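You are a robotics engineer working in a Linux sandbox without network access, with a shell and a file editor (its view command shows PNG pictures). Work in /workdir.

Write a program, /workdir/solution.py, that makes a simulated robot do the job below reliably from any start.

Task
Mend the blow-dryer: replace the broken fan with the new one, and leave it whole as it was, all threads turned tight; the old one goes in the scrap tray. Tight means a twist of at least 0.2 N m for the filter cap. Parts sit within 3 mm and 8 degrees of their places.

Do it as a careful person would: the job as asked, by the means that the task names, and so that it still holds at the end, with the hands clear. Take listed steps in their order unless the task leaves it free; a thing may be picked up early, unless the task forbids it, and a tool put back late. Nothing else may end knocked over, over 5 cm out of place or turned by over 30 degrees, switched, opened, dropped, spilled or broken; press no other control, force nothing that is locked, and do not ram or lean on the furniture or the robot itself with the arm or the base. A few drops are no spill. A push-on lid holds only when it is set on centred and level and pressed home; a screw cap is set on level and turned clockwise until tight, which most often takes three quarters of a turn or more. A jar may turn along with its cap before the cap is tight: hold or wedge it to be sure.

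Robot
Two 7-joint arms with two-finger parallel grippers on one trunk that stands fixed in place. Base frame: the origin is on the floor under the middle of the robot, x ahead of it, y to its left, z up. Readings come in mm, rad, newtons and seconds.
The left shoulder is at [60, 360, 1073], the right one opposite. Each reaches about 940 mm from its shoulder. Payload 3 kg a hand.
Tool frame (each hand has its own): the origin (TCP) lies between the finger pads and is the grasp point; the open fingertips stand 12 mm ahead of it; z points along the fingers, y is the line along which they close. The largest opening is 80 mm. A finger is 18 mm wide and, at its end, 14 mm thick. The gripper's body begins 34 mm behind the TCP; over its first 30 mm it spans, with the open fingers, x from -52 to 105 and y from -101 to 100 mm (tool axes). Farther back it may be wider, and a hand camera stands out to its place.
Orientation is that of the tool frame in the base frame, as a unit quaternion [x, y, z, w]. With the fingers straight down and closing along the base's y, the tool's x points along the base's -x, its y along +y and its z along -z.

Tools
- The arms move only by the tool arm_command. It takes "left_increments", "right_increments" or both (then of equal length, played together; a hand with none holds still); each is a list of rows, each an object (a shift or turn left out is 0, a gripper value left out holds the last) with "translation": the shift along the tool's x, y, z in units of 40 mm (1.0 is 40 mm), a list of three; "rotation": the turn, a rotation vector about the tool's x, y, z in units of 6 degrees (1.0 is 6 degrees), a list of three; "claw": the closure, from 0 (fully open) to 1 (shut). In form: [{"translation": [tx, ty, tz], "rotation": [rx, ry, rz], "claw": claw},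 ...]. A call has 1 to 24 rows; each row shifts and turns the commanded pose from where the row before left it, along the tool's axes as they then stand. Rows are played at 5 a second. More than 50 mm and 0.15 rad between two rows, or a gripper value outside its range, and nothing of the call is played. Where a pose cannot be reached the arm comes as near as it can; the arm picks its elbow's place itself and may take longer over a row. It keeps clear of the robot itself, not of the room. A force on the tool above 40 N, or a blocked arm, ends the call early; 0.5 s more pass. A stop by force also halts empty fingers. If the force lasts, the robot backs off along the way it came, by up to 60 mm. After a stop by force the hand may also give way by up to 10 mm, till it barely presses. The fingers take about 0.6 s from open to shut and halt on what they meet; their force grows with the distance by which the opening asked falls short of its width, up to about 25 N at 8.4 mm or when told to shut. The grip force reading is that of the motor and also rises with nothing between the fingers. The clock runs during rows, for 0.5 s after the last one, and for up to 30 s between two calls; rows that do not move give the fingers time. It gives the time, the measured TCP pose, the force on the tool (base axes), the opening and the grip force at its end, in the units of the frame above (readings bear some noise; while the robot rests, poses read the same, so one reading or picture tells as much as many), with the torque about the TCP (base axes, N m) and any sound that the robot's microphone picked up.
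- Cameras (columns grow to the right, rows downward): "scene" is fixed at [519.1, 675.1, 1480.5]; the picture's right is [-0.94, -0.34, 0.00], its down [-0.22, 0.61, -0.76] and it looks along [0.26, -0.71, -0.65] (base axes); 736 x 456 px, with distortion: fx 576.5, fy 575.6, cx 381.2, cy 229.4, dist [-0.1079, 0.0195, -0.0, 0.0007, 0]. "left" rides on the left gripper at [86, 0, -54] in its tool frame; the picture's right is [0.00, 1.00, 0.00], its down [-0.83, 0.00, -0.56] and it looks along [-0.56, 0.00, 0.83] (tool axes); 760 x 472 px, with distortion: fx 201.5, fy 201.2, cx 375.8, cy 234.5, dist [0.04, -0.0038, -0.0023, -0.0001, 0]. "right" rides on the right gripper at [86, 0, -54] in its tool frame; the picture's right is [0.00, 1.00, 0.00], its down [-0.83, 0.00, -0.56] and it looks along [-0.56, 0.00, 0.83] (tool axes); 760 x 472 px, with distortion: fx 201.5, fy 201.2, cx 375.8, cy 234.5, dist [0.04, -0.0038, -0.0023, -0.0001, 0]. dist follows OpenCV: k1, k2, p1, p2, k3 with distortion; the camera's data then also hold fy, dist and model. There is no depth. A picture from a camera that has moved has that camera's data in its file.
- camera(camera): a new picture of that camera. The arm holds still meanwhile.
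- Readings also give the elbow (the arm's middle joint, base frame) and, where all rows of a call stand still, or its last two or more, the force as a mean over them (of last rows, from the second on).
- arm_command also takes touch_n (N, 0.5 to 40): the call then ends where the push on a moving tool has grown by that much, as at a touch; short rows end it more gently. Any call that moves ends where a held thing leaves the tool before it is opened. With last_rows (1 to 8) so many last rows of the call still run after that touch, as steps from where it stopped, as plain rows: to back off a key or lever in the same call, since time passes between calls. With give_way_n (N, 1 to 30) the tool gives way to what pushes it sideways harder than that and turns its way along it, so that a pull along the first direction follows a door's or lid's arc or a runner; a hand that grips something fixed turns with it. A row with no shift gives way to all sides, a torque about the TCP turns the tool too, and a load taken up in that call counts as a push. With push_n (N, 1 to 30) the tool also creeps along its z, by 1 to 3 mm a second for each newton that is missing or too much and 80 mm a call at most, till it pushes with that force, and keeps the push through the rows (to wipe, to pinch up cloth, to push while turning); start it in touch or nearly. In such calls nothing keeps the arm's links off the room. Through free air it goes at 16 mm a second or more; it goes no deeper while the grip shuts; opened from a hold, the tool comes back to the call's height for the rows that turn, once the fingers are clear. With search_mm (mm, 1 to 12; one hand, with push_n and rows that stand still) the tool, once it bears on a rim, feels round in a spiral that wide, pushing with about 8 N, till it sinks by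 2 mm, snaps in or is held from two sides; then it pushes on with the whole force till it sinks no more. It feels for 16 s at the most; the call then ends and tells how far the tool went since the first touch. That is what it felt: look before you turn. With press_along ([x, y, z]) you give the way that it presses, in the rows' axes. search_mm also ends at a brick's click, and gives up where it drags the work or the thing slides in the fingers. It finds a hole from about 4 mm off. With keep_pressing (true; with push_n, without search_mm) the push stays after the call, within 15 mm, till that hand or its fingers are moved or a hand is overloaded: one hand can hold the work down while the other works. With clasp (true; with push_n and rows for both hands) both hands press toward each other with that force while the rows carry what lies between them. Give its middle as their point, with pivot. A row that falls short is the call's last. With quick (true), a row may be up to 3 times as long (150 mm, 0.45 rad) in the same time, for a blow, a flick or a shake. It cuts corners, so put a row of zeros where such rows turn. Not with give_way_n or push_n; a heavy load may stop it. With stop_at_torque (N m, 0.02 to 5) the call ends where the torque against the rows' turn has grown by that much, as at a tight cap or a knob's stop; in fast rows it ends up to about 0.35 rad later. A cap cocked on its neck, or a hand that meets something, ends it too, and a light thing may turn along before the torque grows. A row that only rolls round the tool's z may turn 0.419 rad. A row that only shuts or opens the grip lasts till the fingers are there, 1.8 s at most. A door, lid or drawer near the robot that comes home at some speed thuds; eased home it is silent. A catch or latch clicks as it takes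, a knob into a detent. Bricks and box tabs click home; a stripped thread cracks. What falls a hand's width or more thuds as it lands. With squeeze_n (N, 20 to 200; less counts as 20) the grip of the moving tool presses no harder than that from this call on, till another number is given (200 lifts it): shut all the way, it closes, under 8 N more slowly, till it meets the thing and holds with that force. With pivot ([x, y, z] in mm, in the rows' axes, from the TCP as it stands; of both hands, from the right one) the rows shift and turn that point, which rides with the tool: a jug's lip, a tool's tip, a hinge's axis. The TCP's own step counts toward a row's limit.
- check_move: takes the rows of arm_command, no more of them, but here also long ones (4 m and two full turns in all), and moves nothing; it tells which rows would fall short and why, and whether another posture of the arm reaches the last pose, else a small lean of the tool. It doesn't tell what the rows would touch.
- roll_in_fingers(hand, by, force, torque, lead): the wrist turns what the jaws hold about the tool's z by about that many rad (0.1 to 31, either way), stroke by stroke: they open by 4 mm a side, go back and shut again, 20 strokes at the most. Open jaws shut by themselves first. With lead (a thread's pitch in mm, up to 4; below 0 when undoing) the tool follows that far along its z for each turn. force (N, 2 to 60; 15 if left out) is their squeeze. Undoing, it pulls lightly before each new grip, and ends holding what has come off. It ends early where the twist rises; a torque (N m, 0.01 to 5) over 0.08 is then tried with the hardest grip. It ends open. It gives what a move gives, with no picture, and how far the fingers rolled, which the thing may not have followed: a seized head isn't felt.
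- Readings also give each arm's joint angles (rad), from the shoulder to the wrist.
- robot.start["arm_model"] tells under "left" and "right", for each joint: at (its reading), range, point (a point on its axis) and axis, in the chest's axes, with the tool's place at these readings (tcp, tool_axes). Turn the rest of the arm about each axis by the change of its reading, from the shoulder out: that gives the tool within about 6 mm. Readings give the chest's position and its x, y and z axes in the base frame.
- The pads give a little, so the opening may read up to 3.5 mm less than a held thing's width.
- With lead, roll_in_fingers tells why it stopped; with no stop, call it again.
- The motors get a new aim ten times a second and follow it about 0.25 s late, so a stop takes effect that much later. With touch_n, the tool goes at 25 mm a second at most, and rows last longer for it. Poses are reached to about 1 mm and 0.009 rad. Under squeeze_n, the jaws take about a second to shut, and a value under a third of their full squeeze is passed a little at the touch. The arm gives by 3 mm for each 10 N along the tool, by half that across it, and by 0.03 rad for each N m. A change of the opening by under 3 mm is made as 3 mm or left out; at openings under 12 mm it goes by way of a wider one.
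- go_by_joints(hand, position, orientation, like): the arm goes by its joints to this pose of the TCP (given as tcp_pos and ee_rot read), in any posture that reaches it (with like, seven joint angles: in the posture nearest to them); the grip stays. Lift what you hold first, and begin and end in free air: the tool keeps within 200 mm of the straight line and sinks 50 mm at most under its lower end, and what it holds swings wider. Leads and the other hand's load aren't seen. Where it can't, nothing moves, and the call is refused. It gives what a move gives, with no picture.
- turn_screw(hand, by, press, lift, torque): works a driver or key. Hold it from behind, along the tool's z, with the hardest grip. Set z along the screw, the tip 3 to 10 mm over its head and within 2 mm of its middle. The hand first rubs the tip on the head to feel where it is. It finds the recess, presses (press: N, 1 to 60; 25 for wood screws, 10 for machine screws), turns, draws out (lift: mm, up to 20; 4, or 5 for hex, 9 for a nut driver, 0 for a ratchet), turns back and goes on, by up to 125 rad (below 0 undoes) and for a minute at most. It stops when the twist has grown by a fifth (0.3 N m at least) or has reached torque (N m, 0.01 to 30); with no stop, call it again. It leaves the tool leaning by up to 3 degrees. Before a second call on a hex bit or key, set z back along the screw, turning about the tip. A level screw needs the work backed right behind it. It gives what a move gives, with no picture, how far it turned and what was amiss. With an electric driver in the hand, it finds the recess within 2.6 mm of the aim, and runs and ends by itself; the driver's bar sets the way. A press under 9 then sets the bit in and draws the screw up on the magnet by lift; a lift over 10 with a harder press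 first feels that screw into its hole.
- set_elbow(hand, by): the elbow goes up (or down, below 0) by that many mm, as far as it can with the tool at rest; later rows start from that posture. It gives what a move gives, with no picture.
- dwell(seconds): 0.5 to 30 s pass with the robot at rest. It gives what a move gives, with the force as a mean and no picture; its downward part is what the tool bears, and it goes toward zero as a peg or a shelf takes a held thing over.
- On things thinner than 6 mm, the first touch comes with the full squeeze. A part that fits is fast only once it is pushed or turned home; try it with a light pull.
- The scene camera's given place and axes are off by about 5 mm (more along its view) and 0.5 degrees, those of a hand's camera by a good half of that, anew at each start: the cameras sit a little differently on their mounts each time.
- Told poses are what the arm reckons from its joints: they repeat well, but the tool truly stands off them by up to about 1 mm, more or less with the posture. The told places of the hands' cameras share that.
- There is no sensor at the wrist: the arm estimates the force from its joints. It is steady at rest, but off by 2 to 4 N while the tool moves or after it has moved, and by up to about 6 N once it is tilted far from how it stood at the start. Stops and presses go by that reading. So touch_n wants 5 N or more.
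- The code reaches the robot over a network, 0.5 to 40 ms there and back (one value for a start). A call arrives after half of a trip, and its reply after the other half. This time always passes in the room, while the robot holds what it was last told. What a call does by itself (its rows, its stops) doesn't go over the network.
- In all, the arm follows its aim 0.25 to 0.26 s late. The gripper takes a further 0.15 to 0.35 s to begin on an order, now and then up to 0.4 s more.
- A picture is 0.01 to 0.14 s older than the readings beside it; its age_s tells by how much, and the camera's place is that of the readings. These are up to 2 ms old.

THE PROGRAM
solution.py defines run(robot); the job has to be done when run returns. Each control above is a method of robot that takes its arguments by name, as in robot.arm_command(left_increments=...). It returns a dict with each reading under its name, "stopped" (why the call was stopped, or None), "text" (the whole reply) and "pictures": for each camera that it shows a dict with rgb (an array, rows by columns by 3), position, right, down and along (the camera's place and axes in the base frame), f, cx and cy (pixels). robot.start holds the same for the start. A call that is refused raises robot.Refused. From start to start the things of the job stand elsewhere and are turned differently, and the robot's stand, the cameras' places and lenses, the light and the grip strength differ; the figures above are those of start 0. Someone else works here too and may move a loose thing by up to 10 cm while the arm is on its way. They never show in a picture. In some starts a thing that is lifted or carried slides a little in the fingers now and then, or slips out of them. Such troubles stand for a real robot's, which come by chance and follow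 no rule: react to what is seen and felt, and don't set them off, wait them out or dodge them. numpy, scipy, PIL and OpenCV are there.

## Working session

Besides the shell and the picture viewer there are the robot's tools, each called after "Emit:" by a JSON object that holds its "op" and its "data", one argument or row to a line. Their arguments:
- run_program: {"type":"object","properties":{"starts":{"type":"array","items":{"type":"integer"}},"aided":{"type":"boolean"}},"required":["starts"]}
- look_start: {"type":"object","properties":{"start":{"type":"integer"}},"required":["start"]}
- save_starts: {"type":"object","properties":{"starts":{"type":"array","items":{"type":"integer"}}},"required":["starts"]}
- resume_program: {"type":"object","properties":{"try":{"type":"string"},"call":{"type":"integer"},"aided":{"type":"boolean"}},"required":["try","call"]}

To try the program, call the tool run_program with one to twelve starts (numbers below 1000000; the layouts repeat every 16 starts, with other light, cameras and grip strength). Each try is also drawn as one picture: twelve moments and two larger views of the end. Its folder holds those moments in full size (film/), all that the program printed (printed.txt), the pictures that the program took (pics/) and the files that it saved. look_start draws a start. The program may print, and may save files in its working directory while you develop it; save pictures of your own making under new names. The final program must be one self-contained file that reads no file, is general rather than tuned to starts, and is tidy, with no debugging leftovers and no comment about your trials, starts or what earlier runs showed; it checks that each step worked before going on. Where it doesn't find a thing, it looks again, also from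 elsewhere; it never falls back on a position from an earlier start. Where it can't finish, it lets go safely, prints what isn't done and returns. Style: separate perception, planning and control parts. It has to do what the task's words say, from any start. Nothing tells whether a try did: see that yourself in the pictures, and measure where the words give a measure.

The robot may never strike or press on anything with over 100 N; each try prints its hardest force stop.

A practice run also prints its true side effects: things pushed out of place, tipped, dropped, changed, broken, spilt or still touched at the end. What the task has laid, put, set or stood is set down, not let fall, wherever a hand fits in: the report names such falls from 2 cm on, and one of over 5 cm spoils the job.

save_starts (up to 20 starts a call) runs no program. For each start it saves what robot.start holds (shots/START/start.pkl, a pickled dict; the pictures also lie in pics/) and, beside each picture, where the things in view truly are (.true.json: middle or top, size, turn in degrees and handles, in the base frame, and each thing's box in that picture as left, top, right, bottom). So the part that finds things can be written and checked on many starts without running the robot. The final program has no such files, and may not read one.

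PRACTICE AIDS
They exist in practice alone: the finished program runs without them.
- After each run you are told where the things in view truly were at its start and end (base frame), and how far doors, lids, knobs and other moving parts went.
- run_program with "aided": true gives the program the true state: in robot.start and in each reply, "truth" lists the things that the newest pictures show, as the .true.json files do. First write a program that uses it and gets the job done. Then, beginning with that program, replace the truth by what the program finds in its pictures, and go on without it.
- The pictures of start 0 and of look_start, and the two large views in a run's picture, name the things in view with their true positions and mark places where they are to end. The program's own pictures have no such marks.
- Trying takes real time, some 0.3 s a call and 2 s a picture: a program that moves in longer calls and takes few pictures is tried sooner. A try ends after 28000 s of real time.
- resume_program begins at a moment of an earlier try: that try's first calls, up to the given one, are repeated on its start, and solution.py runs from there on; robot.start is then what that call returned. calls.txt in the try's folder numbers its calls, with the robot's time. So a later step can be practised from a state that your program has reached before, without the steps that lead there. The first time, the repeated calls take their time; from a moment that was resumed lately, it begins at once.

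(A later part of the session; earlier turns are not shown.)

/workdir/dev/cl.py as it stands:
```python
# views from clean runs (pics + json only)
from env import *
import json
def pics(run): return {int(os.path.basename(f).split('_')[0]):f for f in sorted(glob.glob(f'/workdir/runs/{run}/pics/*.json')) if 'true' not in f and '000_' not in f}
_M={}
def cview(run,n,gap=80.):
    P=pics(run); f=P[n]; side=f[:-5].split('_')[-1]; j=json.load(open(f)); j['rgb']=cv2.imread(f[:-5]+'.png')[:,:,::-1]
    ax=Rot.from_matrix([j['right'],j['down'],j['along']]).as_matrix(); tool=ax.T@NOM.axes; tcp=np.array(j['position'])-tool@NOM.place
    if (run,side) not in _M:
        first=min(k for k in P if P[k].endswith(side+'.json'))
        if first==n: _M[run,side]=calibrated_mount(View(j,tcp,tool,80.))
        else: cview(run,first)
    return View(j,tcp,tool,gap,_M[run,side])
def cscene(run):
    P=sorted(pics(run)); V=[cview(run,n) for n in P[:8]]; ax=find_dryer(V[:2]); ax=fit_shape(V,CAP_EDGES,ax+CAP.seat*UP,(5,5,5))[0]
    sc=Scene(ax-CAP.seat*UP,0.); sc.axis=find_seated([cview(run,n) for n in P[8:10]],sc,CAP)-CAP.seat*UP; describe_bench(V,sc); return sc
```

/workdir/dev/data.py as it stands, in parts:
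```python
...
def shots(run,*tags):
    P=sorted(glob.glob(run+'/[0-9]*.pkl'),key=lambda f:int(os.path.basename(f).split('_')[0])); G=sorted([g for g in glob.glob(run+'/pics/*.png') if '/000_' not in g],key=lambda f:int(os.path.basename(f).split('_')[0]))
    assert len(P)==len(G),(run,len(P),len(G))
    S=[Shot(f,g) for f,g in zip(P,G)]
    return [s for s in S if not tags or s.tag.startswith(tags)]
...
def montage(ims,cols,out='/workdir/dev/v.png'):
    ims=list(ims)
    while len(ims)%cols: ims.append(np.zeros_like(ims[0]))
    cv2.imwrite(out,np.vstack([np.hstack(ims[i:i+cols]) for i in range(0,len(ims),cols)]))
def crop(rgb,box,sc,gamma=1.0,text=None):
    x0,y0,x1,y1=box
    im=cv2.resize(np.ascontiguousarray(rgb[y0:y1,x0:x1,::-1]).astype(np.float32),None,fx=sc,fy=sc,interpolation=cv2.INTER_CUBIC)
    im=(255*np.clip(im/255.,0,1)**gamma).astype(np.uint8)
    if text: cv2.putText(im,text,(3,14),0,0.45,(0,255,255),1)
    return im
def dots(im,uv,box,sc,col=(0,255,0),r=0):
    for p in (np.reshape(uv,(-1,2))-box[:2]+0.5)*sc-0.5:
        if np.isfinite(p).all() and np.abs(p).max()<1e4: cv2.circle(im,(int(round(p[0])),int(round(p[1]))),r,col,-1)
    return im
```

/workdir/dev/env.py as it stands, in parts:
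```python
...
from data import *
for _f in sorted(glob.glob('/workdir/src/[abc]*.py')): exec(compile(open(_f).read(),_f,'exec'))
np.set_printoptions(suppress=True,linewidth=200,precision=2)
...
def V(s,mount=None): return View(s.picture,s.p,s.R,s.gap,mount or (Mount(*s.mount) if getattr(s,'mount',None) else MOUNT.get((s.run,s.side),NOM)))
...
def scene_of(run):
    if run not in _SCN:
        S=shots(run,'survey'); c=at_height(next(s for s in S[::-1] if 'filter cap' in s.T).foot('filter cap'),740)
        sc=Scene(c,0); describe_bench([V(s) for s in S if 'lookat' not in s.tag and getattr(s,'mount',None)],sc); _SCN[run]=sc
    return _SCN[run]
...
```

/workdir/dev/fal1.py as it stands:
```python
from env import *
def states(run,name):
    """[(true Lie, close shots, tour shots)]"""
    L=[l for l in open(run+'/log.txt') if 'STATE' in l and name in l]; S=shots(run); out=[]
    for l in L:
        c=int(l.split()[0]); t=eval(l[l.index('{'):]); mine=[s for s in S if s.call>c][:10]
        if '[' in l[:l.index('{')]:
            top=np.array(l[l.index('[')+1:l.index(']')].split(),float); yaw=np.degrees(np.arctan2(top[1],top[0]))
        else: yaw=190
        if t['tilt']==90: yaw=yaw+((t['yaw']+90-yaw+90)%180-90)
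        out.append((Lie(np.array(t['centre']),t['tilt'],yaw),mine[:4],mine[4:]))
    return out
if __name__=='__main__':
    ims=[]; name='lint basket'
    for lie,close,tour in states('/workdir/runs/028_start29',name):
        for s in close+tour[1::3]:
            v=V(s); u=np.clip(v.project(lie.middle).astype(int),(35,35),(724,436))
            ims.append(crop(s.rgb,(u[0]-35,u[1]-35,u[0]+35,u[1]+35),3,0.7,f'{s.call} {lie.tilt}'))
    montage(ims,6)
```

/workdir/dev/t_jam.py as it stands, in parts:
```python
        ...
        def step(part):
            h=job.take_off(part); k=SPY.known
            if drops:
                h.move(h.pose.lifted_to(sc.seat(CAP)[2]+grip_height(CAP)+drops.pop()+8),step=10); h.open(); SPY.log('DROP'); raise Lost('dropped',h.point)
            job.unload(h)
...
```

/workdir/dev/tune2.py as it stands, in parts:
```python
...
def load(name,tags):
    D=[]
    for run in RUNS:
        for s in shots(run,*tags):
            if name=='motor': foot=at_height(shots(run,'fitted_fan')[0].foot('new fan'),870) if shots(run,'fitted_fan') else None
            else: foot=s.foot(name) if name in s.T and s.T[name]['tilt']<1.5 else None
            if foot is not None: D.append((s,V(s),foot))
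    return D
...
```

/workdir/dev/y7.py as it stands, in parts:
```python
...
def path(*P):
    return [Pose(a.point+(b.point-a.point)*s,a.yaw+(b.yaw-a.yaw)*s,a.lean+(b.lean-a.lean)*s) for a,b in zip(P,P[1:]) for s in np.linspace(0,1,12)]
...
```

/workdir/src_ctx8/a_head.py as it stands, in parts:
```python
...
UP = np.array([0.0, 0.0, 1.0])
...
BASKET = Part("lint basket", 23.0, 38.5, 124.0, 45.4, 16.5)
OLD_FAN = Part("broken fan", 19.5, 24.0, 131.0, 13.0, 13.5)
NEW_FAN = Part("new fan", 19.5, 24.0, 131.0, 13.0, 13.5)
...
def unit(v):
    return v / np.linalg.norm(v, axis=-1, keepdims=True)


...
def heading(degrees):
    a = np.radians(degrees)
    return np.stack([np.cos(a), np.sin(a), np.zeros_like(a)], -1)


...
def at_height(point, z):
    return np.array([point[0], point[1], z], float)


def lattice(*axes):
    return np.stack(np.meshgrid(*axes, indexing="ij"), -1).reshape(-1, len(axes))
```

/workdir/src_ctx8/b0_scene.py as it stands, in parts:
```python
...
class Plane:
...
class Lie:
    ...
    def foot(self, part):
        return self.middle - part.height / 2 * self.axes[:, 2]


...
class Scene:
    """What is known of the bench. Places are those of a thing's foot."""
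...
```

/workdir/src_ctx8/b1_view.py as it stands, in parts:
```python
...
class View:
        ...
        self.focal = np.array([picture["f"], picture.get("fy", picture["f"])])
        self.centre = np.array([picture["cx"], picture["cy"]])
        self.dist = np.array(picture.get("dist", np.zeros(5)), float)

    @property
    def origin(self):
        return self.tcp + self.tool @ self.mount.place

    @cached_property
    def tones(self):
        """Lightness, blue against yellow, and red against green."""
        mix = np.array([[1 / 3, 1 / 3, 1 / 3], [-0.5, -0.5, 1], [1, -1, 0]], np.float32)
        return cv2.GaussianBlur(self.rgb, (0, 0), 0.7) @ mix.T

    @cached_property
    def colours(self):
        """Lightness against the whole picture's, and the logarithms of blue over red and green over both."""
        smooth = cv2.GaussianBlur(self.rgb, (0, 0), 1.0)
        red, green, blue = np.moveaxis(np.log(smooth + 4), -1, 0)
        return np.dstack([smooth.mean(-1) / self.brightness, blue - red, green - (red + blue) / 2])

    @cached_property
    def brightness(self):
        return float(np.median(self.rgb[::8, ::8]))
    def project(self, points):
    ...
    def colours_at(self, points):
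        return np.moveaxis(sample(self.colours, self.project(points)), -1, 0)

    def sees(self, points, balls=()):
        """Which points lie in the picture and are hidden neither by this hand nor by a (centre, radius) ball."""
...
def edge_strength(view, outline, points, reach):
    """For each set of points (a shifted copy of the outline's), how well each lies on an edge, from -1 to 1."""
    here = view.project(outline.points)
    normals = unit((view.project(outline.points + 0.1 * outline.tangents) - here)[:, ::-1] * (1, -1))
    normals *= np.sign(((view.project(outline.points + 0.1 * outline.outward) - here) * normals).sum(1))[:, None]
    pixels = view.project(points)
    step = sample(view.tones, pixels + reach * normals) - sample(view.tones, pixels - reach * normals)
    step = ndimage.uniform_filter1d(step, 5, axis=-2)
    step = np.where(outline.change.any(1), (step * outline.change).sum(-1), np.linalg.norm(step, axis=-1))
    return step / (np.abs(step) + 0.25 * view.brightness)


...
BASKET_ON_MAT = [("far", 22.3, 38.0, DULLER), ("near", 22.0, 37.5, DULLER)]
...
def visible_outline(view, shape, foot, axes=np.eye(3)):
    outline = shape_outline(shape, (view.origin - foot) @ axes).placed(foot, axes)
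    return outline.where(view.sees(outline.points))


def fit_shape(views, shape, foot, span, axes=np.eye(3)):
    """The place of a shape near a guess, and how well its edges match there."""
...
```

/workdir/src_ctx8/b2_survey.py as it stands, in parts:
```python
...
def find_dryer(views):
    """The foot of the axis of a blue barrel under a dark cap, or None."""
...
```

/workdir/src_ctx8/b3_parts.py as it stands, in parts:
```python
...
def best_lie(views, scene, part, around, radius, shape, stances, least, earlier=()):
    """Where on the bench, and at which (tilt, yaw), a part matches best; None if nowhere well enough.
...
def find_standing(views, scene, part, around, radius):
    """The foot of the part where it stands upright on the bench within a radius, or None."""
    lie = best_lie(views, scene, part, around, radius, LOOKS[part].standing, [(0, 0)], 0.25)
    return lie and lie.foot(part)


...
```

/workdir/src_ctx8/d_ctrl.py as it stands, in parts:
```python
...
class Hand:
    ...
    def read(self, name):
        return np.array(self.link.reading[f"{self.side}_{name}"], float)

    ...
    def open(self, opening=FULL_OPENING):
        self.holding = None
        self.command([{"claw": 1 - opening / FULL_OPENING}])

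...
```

View /workdir/dev/v.png

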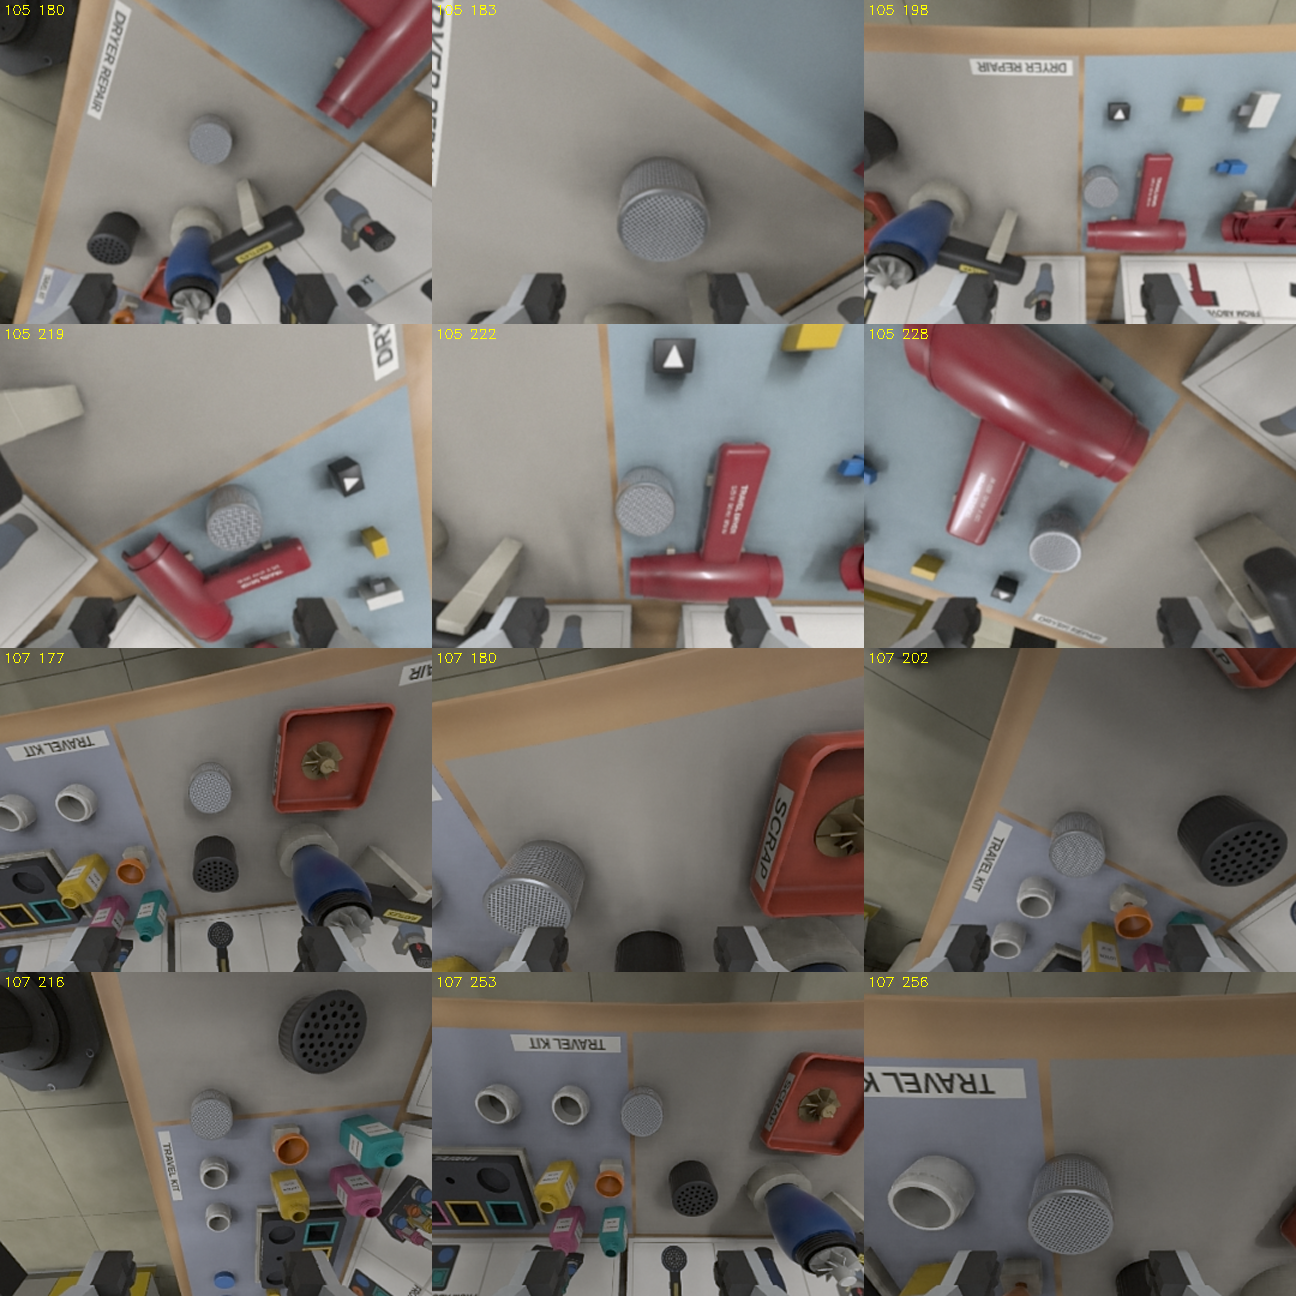

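```bash
cd /workdir/dev && cat > hue1.py <<'E'
from cl import *
R=[os.path.basename(r) for r in sorted(glob.glob('/workdir/runs/04[356]_*'))]
out=[]
for run in R[::1]:
    P=pics(run); ks=sorted(P); V=[cview(run,n) for n in ks[:8]]
    ax=find_dryer(V[:2]); ax=at_height(ax,740)
    row=[]
    for off in ((-60,-90),(-70,225),(-70,-210)):
        pts=ax+(*off,0)+lattice([-8,0,8],[-8,0,8],[0])
        c=np.array([np.median(v.colours_at(pts),axis=1) for v in V[2:] if v.sees(pts).all()]); row+=list(np.median(c,0))
    # basket top: the look after parking it (camera z about 881)
    k=[n for n in ks if abs(json.load(open(P[n]))['position'][2]-882)<3][0]; v=cview(run,k,65)
    pts=at_height(v.tcp,778.5)+lattice([-8,0,8],[-8,0,8],[0]); row+=list(np.median(v.colours_at(pts),axis=1)); out.append(row)
out=np.array(out)
for i,n in enumerate(('grey','blue','lilac','basket')): print(n,'min',out[:,3*i:3*i+3].min(0).round(3),'med',np.median(out[:,3*i:3*i+3],0).round(3),'max',out[:,3*i:3*i+3].max(0).round(3))
np.set_printoptions(precision=3); print(np.sort(out[:,10])); print(np.sort(out[:,7]-out[:,10])); print(np.sort(out[:,1]-out[:,10]))
E
python hue1.py; head -30 fal6.py; head -20 fal5.py
```

```text
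grey min [ 0.94 -0.11  0.  ] med [ 1.03 -0.09  0.01] max [ 1.13 -0.08  0.02]
blue min [0.81 0.16 0.02] med [1.01 0.18 0.03] max [1.2  0.19 0.04]
lilac min [ 0.99  0.1  -0.04] med [ 1.08  0.12 -0.04] max [ 1.14  0.13 -0.04]
basket min [ 0.77  0.03 -0.02] med [ 0.91  0.05 -0.01] max [ 1.31  0.06 -0.  ]
[0.03  0.035 0.036 0.038 0.038 0.039 0.039 0.039 0.04  0.04  0.042 0.042 0.042 0.042 0.042 0.043 0.044 0.045 0.046 0.046 0.047 0.047 0.048 0.05  0.051 0.051 0.051 0.051 0.052 0.053 0.057 0.057 0.057
 0.058 0.063 0.064]
[0.051 0.054 0.055 0.058 0.059 0.061 0.061 0.064 0.065 0.065 0.066 0.066 0.067 0.068 0.068 0.069 0.07  0.07  0.07  0.07  0.071 0.072 0.073 0.075 0.075 0.076 0.076 0.076 0.077 0.077 0.078 0.079 0.08
 0.082 0.083 0.084]
[-0.157 -0.151 -0.149 -0.149 -0.148 -0.147 -0.146 -0.144 -0.143 -0.143 -0.143 -0.142 -0.142 -0.14  -0.14  -0.14  -0.139 -0.139 -0.138 -0.137 -0.137 -0.137 -0.137 -0.136 -0.135 -0.135 -0.134 -0.134
 -0.133 -0.133 -0.133 -0.132 -0.131 -0.131 -0.13  -0.129]
from fal1 import *
import env
part=BASKET; D=[]
for run in ('028_start29','028_start30'):
    run='/workdir/runs/'+run; sc=scene_of(run); sc.fitted=[OLD_FAN]
    D+=[(sc,true,[V(s) for s in close]) for true,close,tour in states(run,part.name)]
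ST=[(0,0)]+[(90,y) for y in range(0,180,20)]
for light,ch in (((.5,2),(-.5,-2,0)),((.25,2),(-.5,-2,0)),((.25,2),(0,-3,0)),((.25,2),(0,-6,0)),((.25,2),(-.3,-6,0)),((.25,2),(0,-6,3))):
    LOOKS[part]=replace(LOOKS[part],light=light); shape=[(k,r,z,ch) for k,r,z,_ in BASKET_CONTOUR]; out=[]
    for sc,true,views in D:
        spots=at_height(true.middle,sc.bench)+lattice(np.arange(-10,11,2.),np.arange(-10,11,2.),[0.])
        m=match_map(views,part,spots,[],shape,[Lie(part.middle_height(t)*UP,t,y) for t,y in ST]).max(1)
        ok=np.array([(t==0)==(true.tilt!=90) and (t==0 or abs((y-true.yaw+90)%180-90)<35) for t,y in ST])
        out.append(f'{m[ok].max():.2f}/{m[~ok].max():.2f}')
    print(light,ch,*out)
from fal1 import *
import env
Q=[0]; _mm=env.match_map
def mm(*a):
    r=_mm(*a); Q.append(r.max()); return r
env.match_map=mm
for run,part in eval(sys.argv[1]):
    run='/workdir/runs/'+run; sc=scene_of(run); sc.fitted=[OLD_FAN]
    for true,close,tour in states(run,part.name):
        out=f'{run[-11:]} {part.name[:4]} {true.tilt} {true.yaw%360:.0f}:'
        for S,around,r in ((tour,sc.axis,330),(close,true.middle+(9,-7,0),90)):
            views=[V(s) for s in S]; t=time.time(); Q[:]=[0]; lie=find_cup(views,sc,part,around,r); q=sorted(Q)[::-1]
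            ends=[end_lightness(views,part,true,e) for e in (1,-1)]
            out+=' | '+(f'{lie.tilt} {lie.yaw%360:.0f} {(lie.middle-true.middle).round(1)}' if lie else 'None')+f' q {q[0]:.2f} {q[1]:.2f} {q[3]:.2f} ends {[e and round(float(e),2) for e in ends]} {time.time()-t:.0f}s'
        print(out,flush=True)
```

```bash
cd /workdir && rm -rf src_v4 && cp -r src src_v4 && grep -n "LESS_BLUE\|DULLER\|LESS_RED\|tones\|DIFFERENT\|LIGHTER, DARKER" src/*.py | cut -c1-170; cat dev/fal1.py | head -40; ls -d runs/02[89]_* runs/03[5-8]_*
```

```text
src/b1_view.py:32:    def tones(self):
src/b1_view.py:92:LIGHTER, DARKER, DIFFERENT = (1, 0, 0), (-1, 0, 0), (0, 0, 0)
src/b1_view.py:93:DULLER, LESS_BLUE, LESS_RED = (-0.5, -2, 0), (0, -5, 0), (0, 0, -1)
src/b1_view.py:98:    """Edge points, their tangents and outward directions, and how the tones change going outward."""
src/b1_view.py:134:    step = sample(view.tones, pixels + reach * normals) - sample(view.tones, pixels - reach * normals)
src/b1_view.py:185:BASKET_CONTOUR = [("top", 22.3, 38.0, LESS_BLUE), ("sides", 22.6, (4, 34), LESS_BLUE), ("bottom", 23.0, 0.0, LESS_BLUE)]
src/b1_view.py:186:BASKET_ON_MAT = [("far", 22.3, 38.0, DULLER), ("near", 22.0, 37.5, DULLER)]
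src/b1_view.py:187:BASKET_TOP = [("far", 22.3, 38.0, DIFFERENT), ("far", 20.0, 37.7, LIGHTER), ("near", 22.4, 36.3, DARKER),
src/b1_view.py:188:              ("near", 19.5, 36.5, LIGHTER), ("sides", 22.3, (10, 32), DIFFERENT)]
src/b1_view.py:192:OLD_FAN_ON_MAT = FAN_EDGES[:2] + [("near", 19.0, 1.0, DIFFERENT)]
src/b1_view.py:196:TRAY_EDGES = [("square", 49.0, (1.0, 25.0), LESS_RED)]
from env import *
def states(run,name):
    """[(true Lie, close shots, tour shots)]"""
    L=[l for l in open(run+'/log.txt') if 'STATE' in l and name in l]; S=shots(run); out=[]
    for l in L:
        c=int(l.split()[0]); t=eval(l[l.index('{'):]); mine=[s for s in S if s.call>c][:10]
        if '[' in l[:l.index('{')]:
            top=np.array(l[l.index('[')+1:l.index(']')].split(),float); yaw=np.degrees(np.arctan2(top[1],top[0]))
        else: yaw=190
        if t['tilt']==90: yaw=yaw+((t['yaw']+90-yaw+90)%180-90)
        out.append((Lie(np.array(t['centre']),t['tilt'],yaw),mine[:4],mine[4:]))
    return out
if __name__=='__main__':
    ims=[]; name='lint basket'
    for lie,close,tour in states('/workdir/runs/028_start29',name):
        for s in close+tour[1::3]:
            v=V(s); u=np.clip(v.project(lie.middle).astype(int),(35,35),(724,436))
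            ims.append(crop(s.rgb,(u[0]-35,u[1]-35,u[0]+35,u[1]+35),3,0.7,f'{s.call} {lie.tilt}'))
    montage(ims,6)
runs/028_start29
runs/028_start30
runs/029_start1
runs/029_start2
runs/029_start4
runs/029_start5
runs/029_start6
runs/029_start7
runs/029_start8
runs/029_start9
runs/035_start11
runs/035_start45
runs/035_start46
runs/036_start10
runs/036_start11
runs/036_start13
runs/036_start15
runs/036_start3
runs/036_start6
runs/037_start15
runs/038_start1
runs/038_start10
runs/038_start12
runs/038_start15
runs/038_start4
runs/038_start8
```

```bash
cd /workdir && python - <<'E'
p='src/b1_view.py'; s=open(p).read()
a=s.index('    @cached_property\n    def tones'); b=s.index('    @cached_property\n    def colours(')
s=s[:a]+'''    @cached_property
    def tones(self):
        """Lightness, blue against yellow, red against green, and how far the hue is from that of steel."""
        mix = np.array([[1 / 3, 1 / 3, 1 / 3], [-0.5, -0.5, 1], [1, -1, 0]], np.float32)
        off_steel = np.hypot(self.colours[..., 1] - STEEL_BLUE, 2 * (self.colours[..., 2] - STEEL_GREEN))
        return np.dstack([cv2.GaussianBlur(self.rgb, (0, 0), 0.7) @ mix.T, self.brightness * np.minimum(off_steel, 0.15)])

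'''+s[b:]
s=s.replace('''LIGHTER, DARKER, DIFFERENT = (1, 0, 0), (-1, 0, 0), (0, 0, 0)
DULLER, LESS_BLUE, LESS_RED = (-0.5, -2, 0), (0, -5, 0), (0, 0, -1)''','''STEEL_BLUE, STEEL_GREEN = 0.045, -0.012
LIGHTER, DARKER, DIFFERENT = (1, 0, 0, 0), (-1, 0, 0, 0), (0, 0, 0, 0)
DULLER, OFF_STEEL, LESS_RED = (-0.5, 0, 0, 2), (0, 0, 0, 5), (0, 0, -1, 0)''')
s=s.replace('LESS_BLUE','OFF_STEEL')
s=s.replace("np.linalg.norm(step, axis=-1))\n    return step","np.linalg.norm(step[..., :3], axis=-1))\n    return step")
open(p,'w').write(s)
E
sed -i "s#'/workdir/src/\[abc\]\*.py'#os.environ.get('SRC','/workdir/src')+'/[abc]*.py'#" dev/env.py; grep -n SRC dev/env.py | cut -c1-80; grep -n "norm(step" src/b1_view.py | cut -c1-170
cd dev; python - <<'E'
from env import *
from collections import Counter
c=Counter()
for run in sorted(glob.glob('/workdir/runs/02[259]_*')+glob.glob('/workdir/runs/03[5-8]_*')+glob.glob('/workdir/runs/044_*')):
    try:
        for s in shots(run): c[s.tag]+=1
    except AssertionError: print('skip',run)
print({k:v for k,v in c.items() if 'lint' in k or 'search' in k})
s=shots('/workdir/runs/044_start75')[-8]; print(s.tag,s.T.get('lint basket'))
E
```

```text
3:for _f in sorted(glob.glob(os.environ.get('SRC','/workdir/src')+'/[abc]*.py'))
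138:    step = np.where(outline.change.any(1), (step * outline.change).sum(-1), np.linalg.norm(step[..., :3], axis=-1))
{'takeoff-inspect-lookatdryer-lint': 102, 'setaside-hasstayed-lint': 47, 'puton-fetch-hasstayed-lint': 98, 'puton-insert-lint': 39, 'puton-inspect-lookatdryer-lint': 82, 'trackdown-search-tour-filter': 30, 'recover-lookatdryer-lint': 8, 'recover-search-tour-lint': 288, 'search-standup-lookround-lint': 164, 'recover-search-tour-filter': 228, 'search-standup-lookround-filter': 216, 'recover-search-tour-new': 6, 'fetch-hasstayed-lint': 19}
search-standup-lookround-filter {'name': 'lint basket', 'centre': [728.0, 62.0, 883.0], 'size': [46.0, 46.0, 38.0], 'yaw': -50.0, 'tilt': 0, 'foot_top_z': [864.0, 903.0]}
```

```bash
cd /workdir/dev && cat > hue2.py <<'E'
from cl import *
import env,copy
Q=[0]; _mm=env.match_map
def mm(*a):
    r=_mm(*a); Q.append(r.max()); return r
env.match_map=mm
RUNS=sorted(glob.glob('/workdir/runs/02[259]_*')+glob.glob('/workdir/runs/03[5-8]_*')+glob.glob('/workdir/runs/044_*'))
try: SCS=pickle.load(open('/tmp/scs.pkl','rb'))
except Exception: SCS={}
def sc_of(run):
    if run not in SCS:
        s=scene_of(run); SCS[run]=(s.axis,s.handle,s.backdrop.point,s.backdrop.normal)
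    a,h,p,n=SCS[run]; return Scene(a,h,backdrop=Plane(p,n),fitted=[OLD_FAN])
pos=[];neg=[];fb=[]
for run in RUNS:
    try: sc=sc_of(run)
    except Exception: continue
    for s in shots(run):
        t=s.T.get('lint basket')
        if 'hasstayed-lint' in s.tag and t and t['tilt']==0 and t['centre'][2]<765:
            v=V(s); true=s.foot('lint basket'); Q[:]=[0]; f=find_standing([v],sc,BASKET,true+(5,-7,0),40)
            pos.append((np.linalg.norm((f-true)[:2]) if f is not None else 99,max(Q),s.p[2],s.name))
            fb.append(fit_shape([v],BASKET_ON_MAT,true+(1,-1,0),(3,3,0))[1])
        elif 'hasstayed' in s.tag and 'lint' not in s.tag and s.call%3==0:
            v=V(s); bask=t['centre'] if t else None
            for off in ((-70,-230,0),(-70,240,0)):
                c=sc.axis+off
                if bask and np.linalg.norm((c-bask)[:2])<150: continue
                Q[:]=[0]; f=find_standing([v],sc,BASKET,c,100); neg.append((max(Q),s.name,None if f is None else (f-sc.axis).round()[:2]))
pickle.dump(SCS,open('/tmp/scs.pkl','wb'))
e=np.array([p[:3] for p in pos]); 
for nm,m in (('low',e[:,2]<900),('high',e[:,2]>=900)): print(nm,m.sum(),'err',np.percentile(e[m,0],[50,90,98,100]),'q',np.percentile(e[m,1],[0,3,10,50]))
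print('fallback q',np.percentile(fb,[0,3,10,50])); print([p for p in pos if p[0]>2.5][:6])
neg.sort(key=lambda n:-n[0]); print(len(neg),[(round(float(q),2),n[:14],f) for q,n,f in neg[:8]])
for run,ns,true in (('046_start105',(198,200,219,222,225,228),(690,238,740)),('046_start107',(180,216,253,256),(614,-128,740))):
    sc=cscene(run); sc.fitted=[NEW_FAN]; out=run
    for n in ns:
        v=cview(run,n,65 if n in(180,256) else 80); Q[:]=[0]; f=find_standing([v],sc,BASKET,np.array(true)+(20,40,0),130); out+=f' | {n} q{max(Q):.2f} {None if f is None else f[:2].round(1)}'
    print(out)
E
python hue2.py > /tmp/a.txt 2>&1; SRC=/workdir/src_v4 python hue2.py > /tmp/b.txt 2>&1; echo NEW; cat /tmp/a.txt; echo OLD; cat /tmp/b.txt
```

```text
Still running in the background as job /tmp/bash_jobs.1000/8feab1989d72 (pid 11016).
```

```bash
cd /workdir/dev && python - <<'E'
from cl import *
run='046_start109'; P=pics(run); ks=[k for k in sorted(P) if 125<k<190]; ims=[]
for n in ks:
    v=cview(run,n); yaw=np.degrees(np.arctan2(-v.tool[0,1],v.tool[1,1])); lean=np.degrees(np.arctan2(v.tool[:,2]@heading(yaw),-v.tool[2,2]))
    print(n,v.tcp.round(),round(yaw),round(lean),end=' | ')
E
```

```text
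126 [777. 113. 908.] 0 0 | 129 [706. 250. 970.] 0 0 | 132 [706. 249. 810.] 0 0 | 135 [739. 249. 971.] -10 0 | 139 [785. 248. 970.] -5 35 | 142 [785. 248. 813.] -5 35 | 150 [667.  54. 989.] 0 0 | 152 [668. -77. 990.] 0 0 | 154 [763. -72. 989.] 0 0 | 157 [667. 173. 990.] 0 0 | 159 [667. 302. 991.] 0 0 | 161 [762. 297. 989.] 0 0 | 165 [785. 248. 971.] -20 30 | 168 [785. 248. 814.] -20 30 | 175 [778. 113. 944.] 0 30 | 
```

```bash
cd /workdir/dev && python - <<'E'
from cl import *
run='046_start109'; ims=[]
for n in (132,135,139,142,159,161,165,168):
    v=cview(run,n); ims.append(crop(np.clip(v.rgb,0,255),(140,40,620,400),0.9,0.8,text=f'{n}'))
montage(ims,3)
E
ls /workdir/runs/046_start109/film; cat /tmp/a.txt
```

```text
00_0s.png
01_20s.png
02_34s.png
03_111s.png
04_124s.png
05_150s.png
06_168s.png
07_202s.png
08_226s.png
09_276s.png
10_308s.png
11_394s.png
```

View /workdir/dev/v.png

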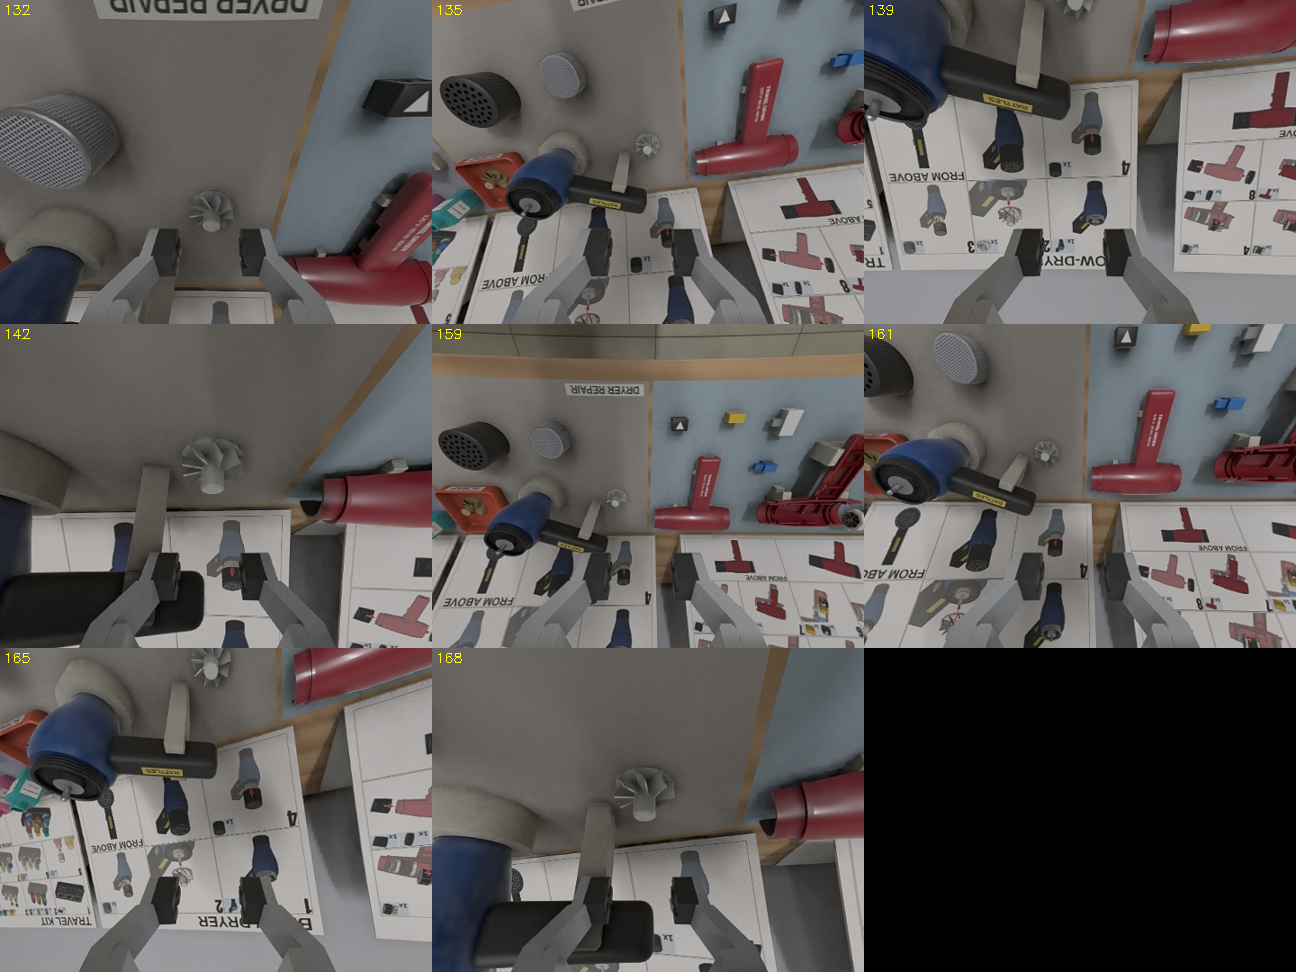

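```bash
pgrep -af hue2; ls /tmp/bash_jobs.1000/8feab1989d72 2>&1; echo NEW; cat /tmp/a.txt; echo OLD; cat /tmp/b.txt; ls -la /tmp/scs.pkl
```

```text
pid
stderr
stdout
waiter
NEW
OLDls: cannot access '/tmp/scs.pkl': No such file or directory
```

```bash
cd /workdir/dev && free -m | head -2; python - <<'E'
s=open('hue2.py').read()
a=s.index("try: SCS="); b=s.index("pos=[]")
s=s[:a]+'''def sc_of(run):
    a=at_height(next(s for s in shots(run,'survey')[::-1] if 'filter cap' in s.T).foot('filter cap'),740)
    return Scene(a,65.,backdrop=Plane(a+(110,0,0),unit(np.array([-1,0,.577]))),fitted=[OLD_FAN])
'''+s[b:]
s=s.replace("pickle.dump(SCS,open('/tmp/scs.pkl','wb'))\n","").replace("s.call%3==0","s.call%5==0")
open('hue2.py','w').write(s)
E
time (timeout 560 python hue2.py > /tmp/a.txt 2>&1 & SRC=/workdir/src_v4 timeout 560 python hue2.py > /tmp/b.txt 2>&1; wait); echo NEW; cat /tmp/a.txt; echo OLD; cat /tmp/b.txt
```

```text
               total        used        free      shared  buff/cache   available
Mem:            3984         238        3841          13          56        3745
NEW
low 104 err [ 1.07  2.31 95.62 99.  ] q [0.1  0.26 0.33 0.43]
high 60 err [0.8  2.48 3.09 3.35] q [0.36 0.37 0.38 0.43]
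fallback q [0.01 0.23 0.31 0.39]
[(np.float64(2.696341122500682), np.float64(0.2775589607078843), np.float64(813.3), '022_start19/150_puton-fetch-hasstayed-lint'), (np.float64(42.58950906669644), np.float64(0.42167950133706134), np.float64(814.0), '025_start28/154_puton-fetch-hasstayed-lint'), (np.float64(2.508058656056801), np.float64(0.3853992501890078), np.float64(969.5), '025_start28/157_puton-fetch-hasstayed-lint'), (np.float64(3.3530410051509043), np.float64(0.3575419636749424), np.float64(967.4), '029_start1/265_puton-fetch-hasstayed-lint'), (np.float64(2.580335599189455), np.float64(0.3799052941883235), np.float64(968.3), '029_start1/309_puton-fetch-hasstayed-lint'), (np.float64(12.98460945033685), np.float64(0.3309604070329752), np.float64(813.2), '029_start1/312_puton-fetch-hasstayed-lint')]
111 [(0.13, '022_start20/11', None), (0.13, '044_start16/11', None), (0.12, '022_start16/11', None), (0.11, '029_start7/195', None), (0.11, '036_start6/045', None), (0.1, '044_start21/23', None), (0.1, '025_start34/12', None), (0.1, '022_start14/17', None)]
046_start105 | 198 q0.40 [687.6 238.1] | 200 q0.39 [688.6 238.7] | 219 q0.39 [688.7 238. ] | 222 q0.39 [688.3 239.3] | 225 q0.36 [688.8 239.6] | 228 q0.50 [689.5 238.8]
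046_start107 | 180 q0.28 [ 615.1 -108.4] | 216 q0.38 [ 616.1 -125.9] | 253 q0.45 [ 615.6 -125.9] | 256 q0.35 [ 616.9 -125.7]
OLD
low 104 err [ 1.05  1.96 40.82 99.  ] q [0.15 0.31 0.35 0.41]
high 60 err [0.73 2.39 3.01 3.24] q [0.33 0.34 0.37 0.4 ]
fallback q [0.01 0.3  0.33 0.37]
[(np.float64(42.59766903753199), np.float64(0.37674319041442456), np.float64(814.0), '025_start28/154_puton-fetch-hasstayed-lint'), (np.float64(2.543618930229552), np.float64(0.32616923081806465), np.float64(969.5), '025_start28/157_puton-fetch-hasstayed-lint'), (np.float64(2.5357339257544713), np.float64(0.40161274012133846), np.float64(970.2), '025_start30/146_puton-fetch-hasstayed-lint'), (np.float64(3.02758399314621), np.float64(0.406684463038897), np.float64(967.4), '029_start1/265_puton-fetch-hasstayed-lint'), (np.float64(13.04810038042999), np.float64(0.3053525252219017), np.float64(813.2), '029_start1/312_puton-fetch-hasstayed-lint'), (np.float64(2.9557759199386053), np.float64(0.3815195248693847), np.float64(968.6), '029_start1/315_puton-fetch-hasstayed-lint')]
111 [(0.2, '022_start20/11', None), (0.18, '025_start27/17', None), (0.18, '036_start6/045', None), (0.18, '022_start14/17', None), (0.18, '036_start6/070', None), (0.17, '022_start16/11', None), (0.16, '025_start36/17', None), (0.16, '044_start21/23', None)]
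046_start105 | 198 q0.19 None | 200 q0.17 None | 219 q0.18 None | 222 q0.20 None | 225 q0.27 [688.8 238.9] | 228 q0.40 [689.3 238.6]
046_start107 | 180 q0.20 None | 216 q0.21 None | 253 q0.39 [ 615.7 -125.6] | 256 q0.32 [ 616.9 -125.8]
real	0m22.291s
user	0m40.112s
sys	0m1.930s
```

```bash
cd /workdir/dev && cat > hue3.py <<'E'
from cl import *
import env
RUNS=sorted(glob.glob('/workdir/runs/02[259]_*')+glob.glob('/workdir/runs/03[5-8]_*')+glob.glob('/workdir/runs/044_*'))
SH={f'{a} {b}':[("far",22.3,38.0,a),("near",22.0,37.5,b)] for a,b in [((-.5,0,0,2),(-.5,0,0,2)),((-.5,-2,0,0),(-.5,-2,0,0)),((-.5,0,0,3),(-.5,0,0,3)),((-.3,0,0,4),(-.7,0,0,2)),((-.2,0,0,5),(-.5,0,0,3)),((0,0,0,5),(-1,0,0,3)),((0,0,0,5),(-.5,0,0,5))]}
def sc_of(run):
    a=at_height(next(s for s in shots(run,'survey')[::-1] if 'filter cap' in s.T).foot('filter cap'),740)
    return Scene(a,65.,backdrop=Plane(a+(110,0,0),unit(np.array([-1,0,.577]))),fitted=[OLD_FAN])
Q=[0]; _mm=env.match_map
def mm(*a):
    r=_mm(*a); Q.append(r.max()); return r
env.match_map=mm
R={k:dict(low=[],high=[],nb=[],neg=[],bare=[]) for k in SH}
def ev(v,sc,true,key,r=40):
    for k,sh in SH.items():
        Q[:]=[0]; lie=best_lie([v],sc,BASKET,true+(5,-7,0),r,sh,[(0,0)],0.1)
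        R[k][key].append((max(Q),np.linalg.norm((lie.foot(BASKET)-true)[:2]) if lie else 99))
for run in RUNS:
    try: sc=sc_of(run)
    except Exception: continue
    for s in shots(run):
        t=s.T.get('lint basket')
        if 'hasstayed-lint' in s.tag and t and t['tilt']==0 and t['centre'][2]<765 and not s.name.startswith(('025_start28/154','029_start1/312')):
            v=V(s); ev(v,sc,s.foot('lint basket'),'low' if s.p[2]<900 else 'high')
            for k,sh in SH.items(): R[k]['bare'].append((fit_shape([v],sh,s.foot('lint basket')+(0,25,0),(3,3,0))[1],0))
        elif 'hasstayed' in s.tag and 'lint' not in s.tag and s.call%5==0:
            v=V(s); bask=t['centre'] if t else None
            for off in ((-70,-230,0),(-70,240,0)):
                c=sc.axis+off
                if not(bask and np.linalg.norm((c-bask)[:2])<150): ev(v,sc,c,'neg',100)
for run,ns,true in (('046_start105',(198,200,219,222,225,228),(690,238,740)),('046_start107',(216,253,256),(616,-126,740))):
    sc=cscene(run); sc.fitted=[NEW_FAN]
    for n in ns: ev(cview(run,n,65 if n in(180,256) else 80),sc,np.array(true,float),'nb')
for k,r in R.items():
    r={a:np.array(b) for a,b in r.items()}
    print(k,'| low q',np.sort(r['low'][:,0])[[0,1,2,3,10,50]],'e',np.percentile(r['low'][:,1],[50,90,97]),'| high q',r['high'][:,0].min().round(2),'e',np.percentile(r['high'][:,1],[50,100]),'| nb',r['nb'][:,0].min().round(2),'| neg',r['neg'][:,0].max().round(2),'| off25',r['bare'][:,0].max().round(2))
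E
timeout 560 python hue3.py
```

```text
(-0.5, 0, 0, 2) (-0.5, 0, 0, 2) | low q [0.1  0.13 0.24 0.26 0.33 0.43] e [1.06 2.2  2.84] | high q 0.36 e [0.8  3.35] | nb 0.35 | neg 0.13 | off25 0.1
(-0.5, -2, 0, 0) (-0.5, -2, 0, 0) | low q [0.15 0.17 0.28 0.31 0.35 0.41] e [0.99 1.73 2.11] | high q 0.33 e [0.73 3.24] | nb 0.14 | neg 0.19 | off25 0.12
(-0.5, 0, 0, 3) (-0.5, 0, 0, 3) | low q [0.13 0.17 0.29 0.31 0.39 0.51] e [1.08 2.32 2.84] | high q 0.41 e [0.82 3.47] | nb 0.41 | neg 0.15 | off25 0.1
(-0.3, 0, 0, 4) (-0.7, 0, 0, 2) | low q [0.13 0.18 0.31 0.35 0.4  0.52] e [1.1  2.33 3.37] | high q 0.41 e [0.87 2.97] | nb 0.43 | neg 0.16 | off25 0.1
(-0.2, 0, 0, 5) (-0.5, 0, 0, 3) | low q [0.15 0.2  0.33 0.36 0.43 0.55] e [1.08 2.28 3.27] | high q 0.43 e [0.86 3.2 ] | nb 0.44 | neg 0.17 | off25 0.11
(0, 0, 0, 5) (-1, 0, 0, 3) | low q [0.15 0.21 0.33 0.39 0.43 0.56] e [1.09 2.51 3.41] | high q 0.43 e [0.88 2.84] | nb 0.47 | neg 0.18 | off25 0.1
(0, 0, 0, 5) (-0.5, 0, 0, 5) | low q [0.16 0.22 0.34 0.37 0.46 0.57] e [1.11 2.21 2.89] | high q 0.43 e [0.85 3.32] | nb 0.45 | neg 0.19 | off25 0.1
```

```bash
cd /workdir/dev && cat > hue4.py <<'E'
from cl import *
RUNS=sorted(glob.glob('/workdir/runs/02[259]_*')+glob.glob('/workdir/runs/03[5-8]_*')+glob.glob('/workdir/runs/044_*'))
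SH={f'{a} {b}':[("far",22.3,38.0,a),("near",22.0,37.5,b)] for a,b in [((-.5,-2,0,0),(-.5,-2,0,0)),((-.5,0,0,3),(-.5,0,0,3)),((-.5,0,0,4),(-.5,0,0,4)),((0,0,0,5),(-.5,0,0,4)),((0,0,0,5),(-1,0,0,3)),((0,0,0,5),(-.5,0,0,1.5)),((-.5,-1,0,4),(-.5,-1,0,4))]}
R={k:[] for k in SH}; ims=[]
for run in RUNS:
    for s in shots(run):
        t=s.T.get('lint basket')
        if 'fetch-hasstayed-lint' in s.tag and s.p[2]<900 and t and t['tilt']==0 and t['centre'][2]<765 and not s.name.startswith(('025_start28/154','029_start1/312')):
            v=V(s); true=s.foot('lint basket')
            for k,sh in SH.items():
                f,q=fit_shape([v],sh,true+(1,-1,0),(3.5,3.5,0)); R[k].append([*((f-true)@v.tool)[:2],q])
            if q<0.3 or abs(R[k][-1][0])>2.2:
                u=np.clip(v.project(true+30*UP).astype(int),70,400); box=(u[0]-70,u[1]-70,u[0]+70,u[1]+70)
                ims.append(dots(crop(s.rgb,box,2,0.8,f'{s.name[:15]} {q:.2f}'),v.project(visible_outline(v,sh,f).points),box,2))
for k,r in R.items():
    r=np.array(r); r=r[r[:,2]>0.2]; print(k,len(r),'mean',r.mean(0),'sd',r.std(0),'x range',r[:,0].min().round(1),r[:,0].max().round(1))
if ims: montage(ims[:10],5)
print(len(ims))
E
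timeout 560 python hue4.py
```

```text
(-0.5, -2, 0, 0) (-0.5, -2, 0, 0) 55 mean [0.68 0.18 0.36] sd [0.7  0.69 0.04] x range -0.9 2.1
(-0.5, 0, 0, 3) (-0.5, 0, 0, 3) 55 mean [0.38 0.26 0.41] sd [1.26 0.69 0.07] x range -4.2 2.4
(-0.5, 0, 0, 4) (-0.5, 0, 0, 4) 55 mean [0.32 0.27 0.46] sd [1.35 0.7  0.07] x range -4.1 2.5
(0, 0, 0, 5) (-0.5, 0, 0, 4) 55 mean [0.21 0.29 0.46] sd [1.39 0.72 0.06] x range -4.2 2.2
(0, 0, 0, 5) (-1, 0, 0, 3) 55 mean [0.2  0.25 0.48] sd [1.42 0.71 0.06] x range -4.3 2.1
(0, 0, 0, 5) (-0.5, 0, 0, 1.5) 55 mean [0.12 0.26 0.42] sd [1.43 0.71 0.05] x range -4.2 2.1
(-0.5, -1, 0, 4) (-0.5, -1, 0, 4) 55 mean [0.34 0.27 0.5 ] sd [1.25 0.7  0.07] x range -4.2 2.2
4
```

View /workdir/dev/v.png

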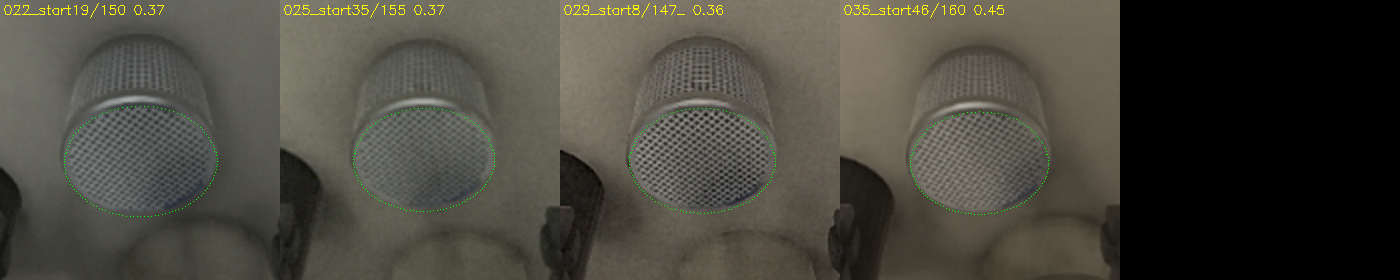

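```bash
cd /workdir/dev && python - <<'E'
new='''D=(-.5,-2,0,0); N=("near",22.0,37.5,D)
SH={'old':[("far",22.3,38.0,D),N],
 'far(0,0,0,5)':[("far",22.3,38.0,(0,0,0,5)),N],
 'far(-.5,0,0,3)':[("far",22.3,38.0,(-.5,0,0,3)),N],
 'far(-.5,-1,0,4)':[("far",22.3,38.0,(-.5,-1,0,4)),N],
 'far(-.3,-1,0,4)':[("far",22.3,38.0,(-.3,-1,0,4)),N],
 'far5+sides':[("far",22.3,38.0,(0,0,0,5)),N,("sides",22.6,(4,34),(0,0,0,5))],
 'far(-.5,-1,0,4)+sides':[("far",22.3,38.0,(-.5,-1,0,4)),N,("sides",22.6,(4,34),(0,0,0,5))]}
'''
import re
for f in ('hue3.py','hue4.py'):
    s=open(f).read(); s=re.sub(r'^SH=.*\n',lambda m:new,s,flags=re.M); open(f,'w').write(s)
E
(timeout 560 python hue3.py > /tmp/a.txt 2>&1 & timeout 560 python hue4.py > /tmp/b.txt 2>&1; wait); cat /tmp/a.txt /tmp/b.txt
```

```text
old | low q [0.15 0.17 0.28 0.31 0.35 0.41] e [0.99 1.73 2.11] | high q 0.33 e [0.73 3.24] | nb 0.14 | neg 0.19 | off25 0.12
far(0,0,0,5) | low q [0.17 0.17 0.33 0.35 0.4  0.51] e [1.06 2.07 2.88] | high q 0.41 e [0.97 3.09] | nb 0.37 | neg 0.18 | off25 0.11
far(-.5,0,0,3) | low q [0.12 0.13 0.29 0.3  0.36 0.47] e [1.04 2.12 2.89] | high q 0.39 e [0.87 2.8 ] | nb 0.35 | neg 0.18 | off25 0.11
far(-.5,-1,0,4) | low q [0.16 0.17 0.34 0.36 0.42 0.52] e [1.05 2.03 2.74] | high q 0.45 e [0.84 2.8 ] | nb 0.38 | neg 0.19 | off25 0.13
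far(-.3,-1,0,4) | low q [0.17 0.17 0.34 0.36 0.42 0.51] e [1.07 1.99 2.74] | high q 0.44 e [0.89 2.76] | nb 0.36 | neg 0.19 | off25 0.12
far5+sides | low q [0.18 0.19 0.33 0.33 0.39 0.47] e [1.07 2.19 2.86] | high q 0.4 e [1.15 3.17] | nb 0.39 | neg 0.16 | off25 0.12
far(-.5,-1,0,4)+sides | low q [0.17 0.19 0.34 0.34 0.41 0.48] e [1.05 2.02 2.76] | high q 0.43 e [1.   2.79] | nb 0.39 | neg 0.17 | off25 0.12
old 55 mean [0.68 0.18 0.36] sd [0.7  0.69 0.04] x range -0.9 2.1
far(0,0,0,5) 55 mean [0.1  0.26 0.43] sd [1.41 0.71 0.05] x range -4.2 2.0
far(-.5,0,0,3) 54 mean [0.23 0.23 0.39] sd [1.33 0.69 0.06] x range -4.2 2.0
far(-.5,-1,0,4) 55 mean [0.16 0.26 0.45] sd [1.34 0.71 0.06] x range -4.2 2.0
far(-.3,-1,0,4) 55 mean [0.17 0.25 0.44] sd [1.35 0.71 0.05] x range -4.2 2.1
far5+sides 55 mean [0.07 0.21 0.38] sd [1.43 0.72 0.04] x range -4.2 2.0
far(-.5,-1,0,4)+sides 55 mean [0.22 0.23 0.4 ] sd [1.32 0.72 0.05] x range -4.2 2.0
6
```

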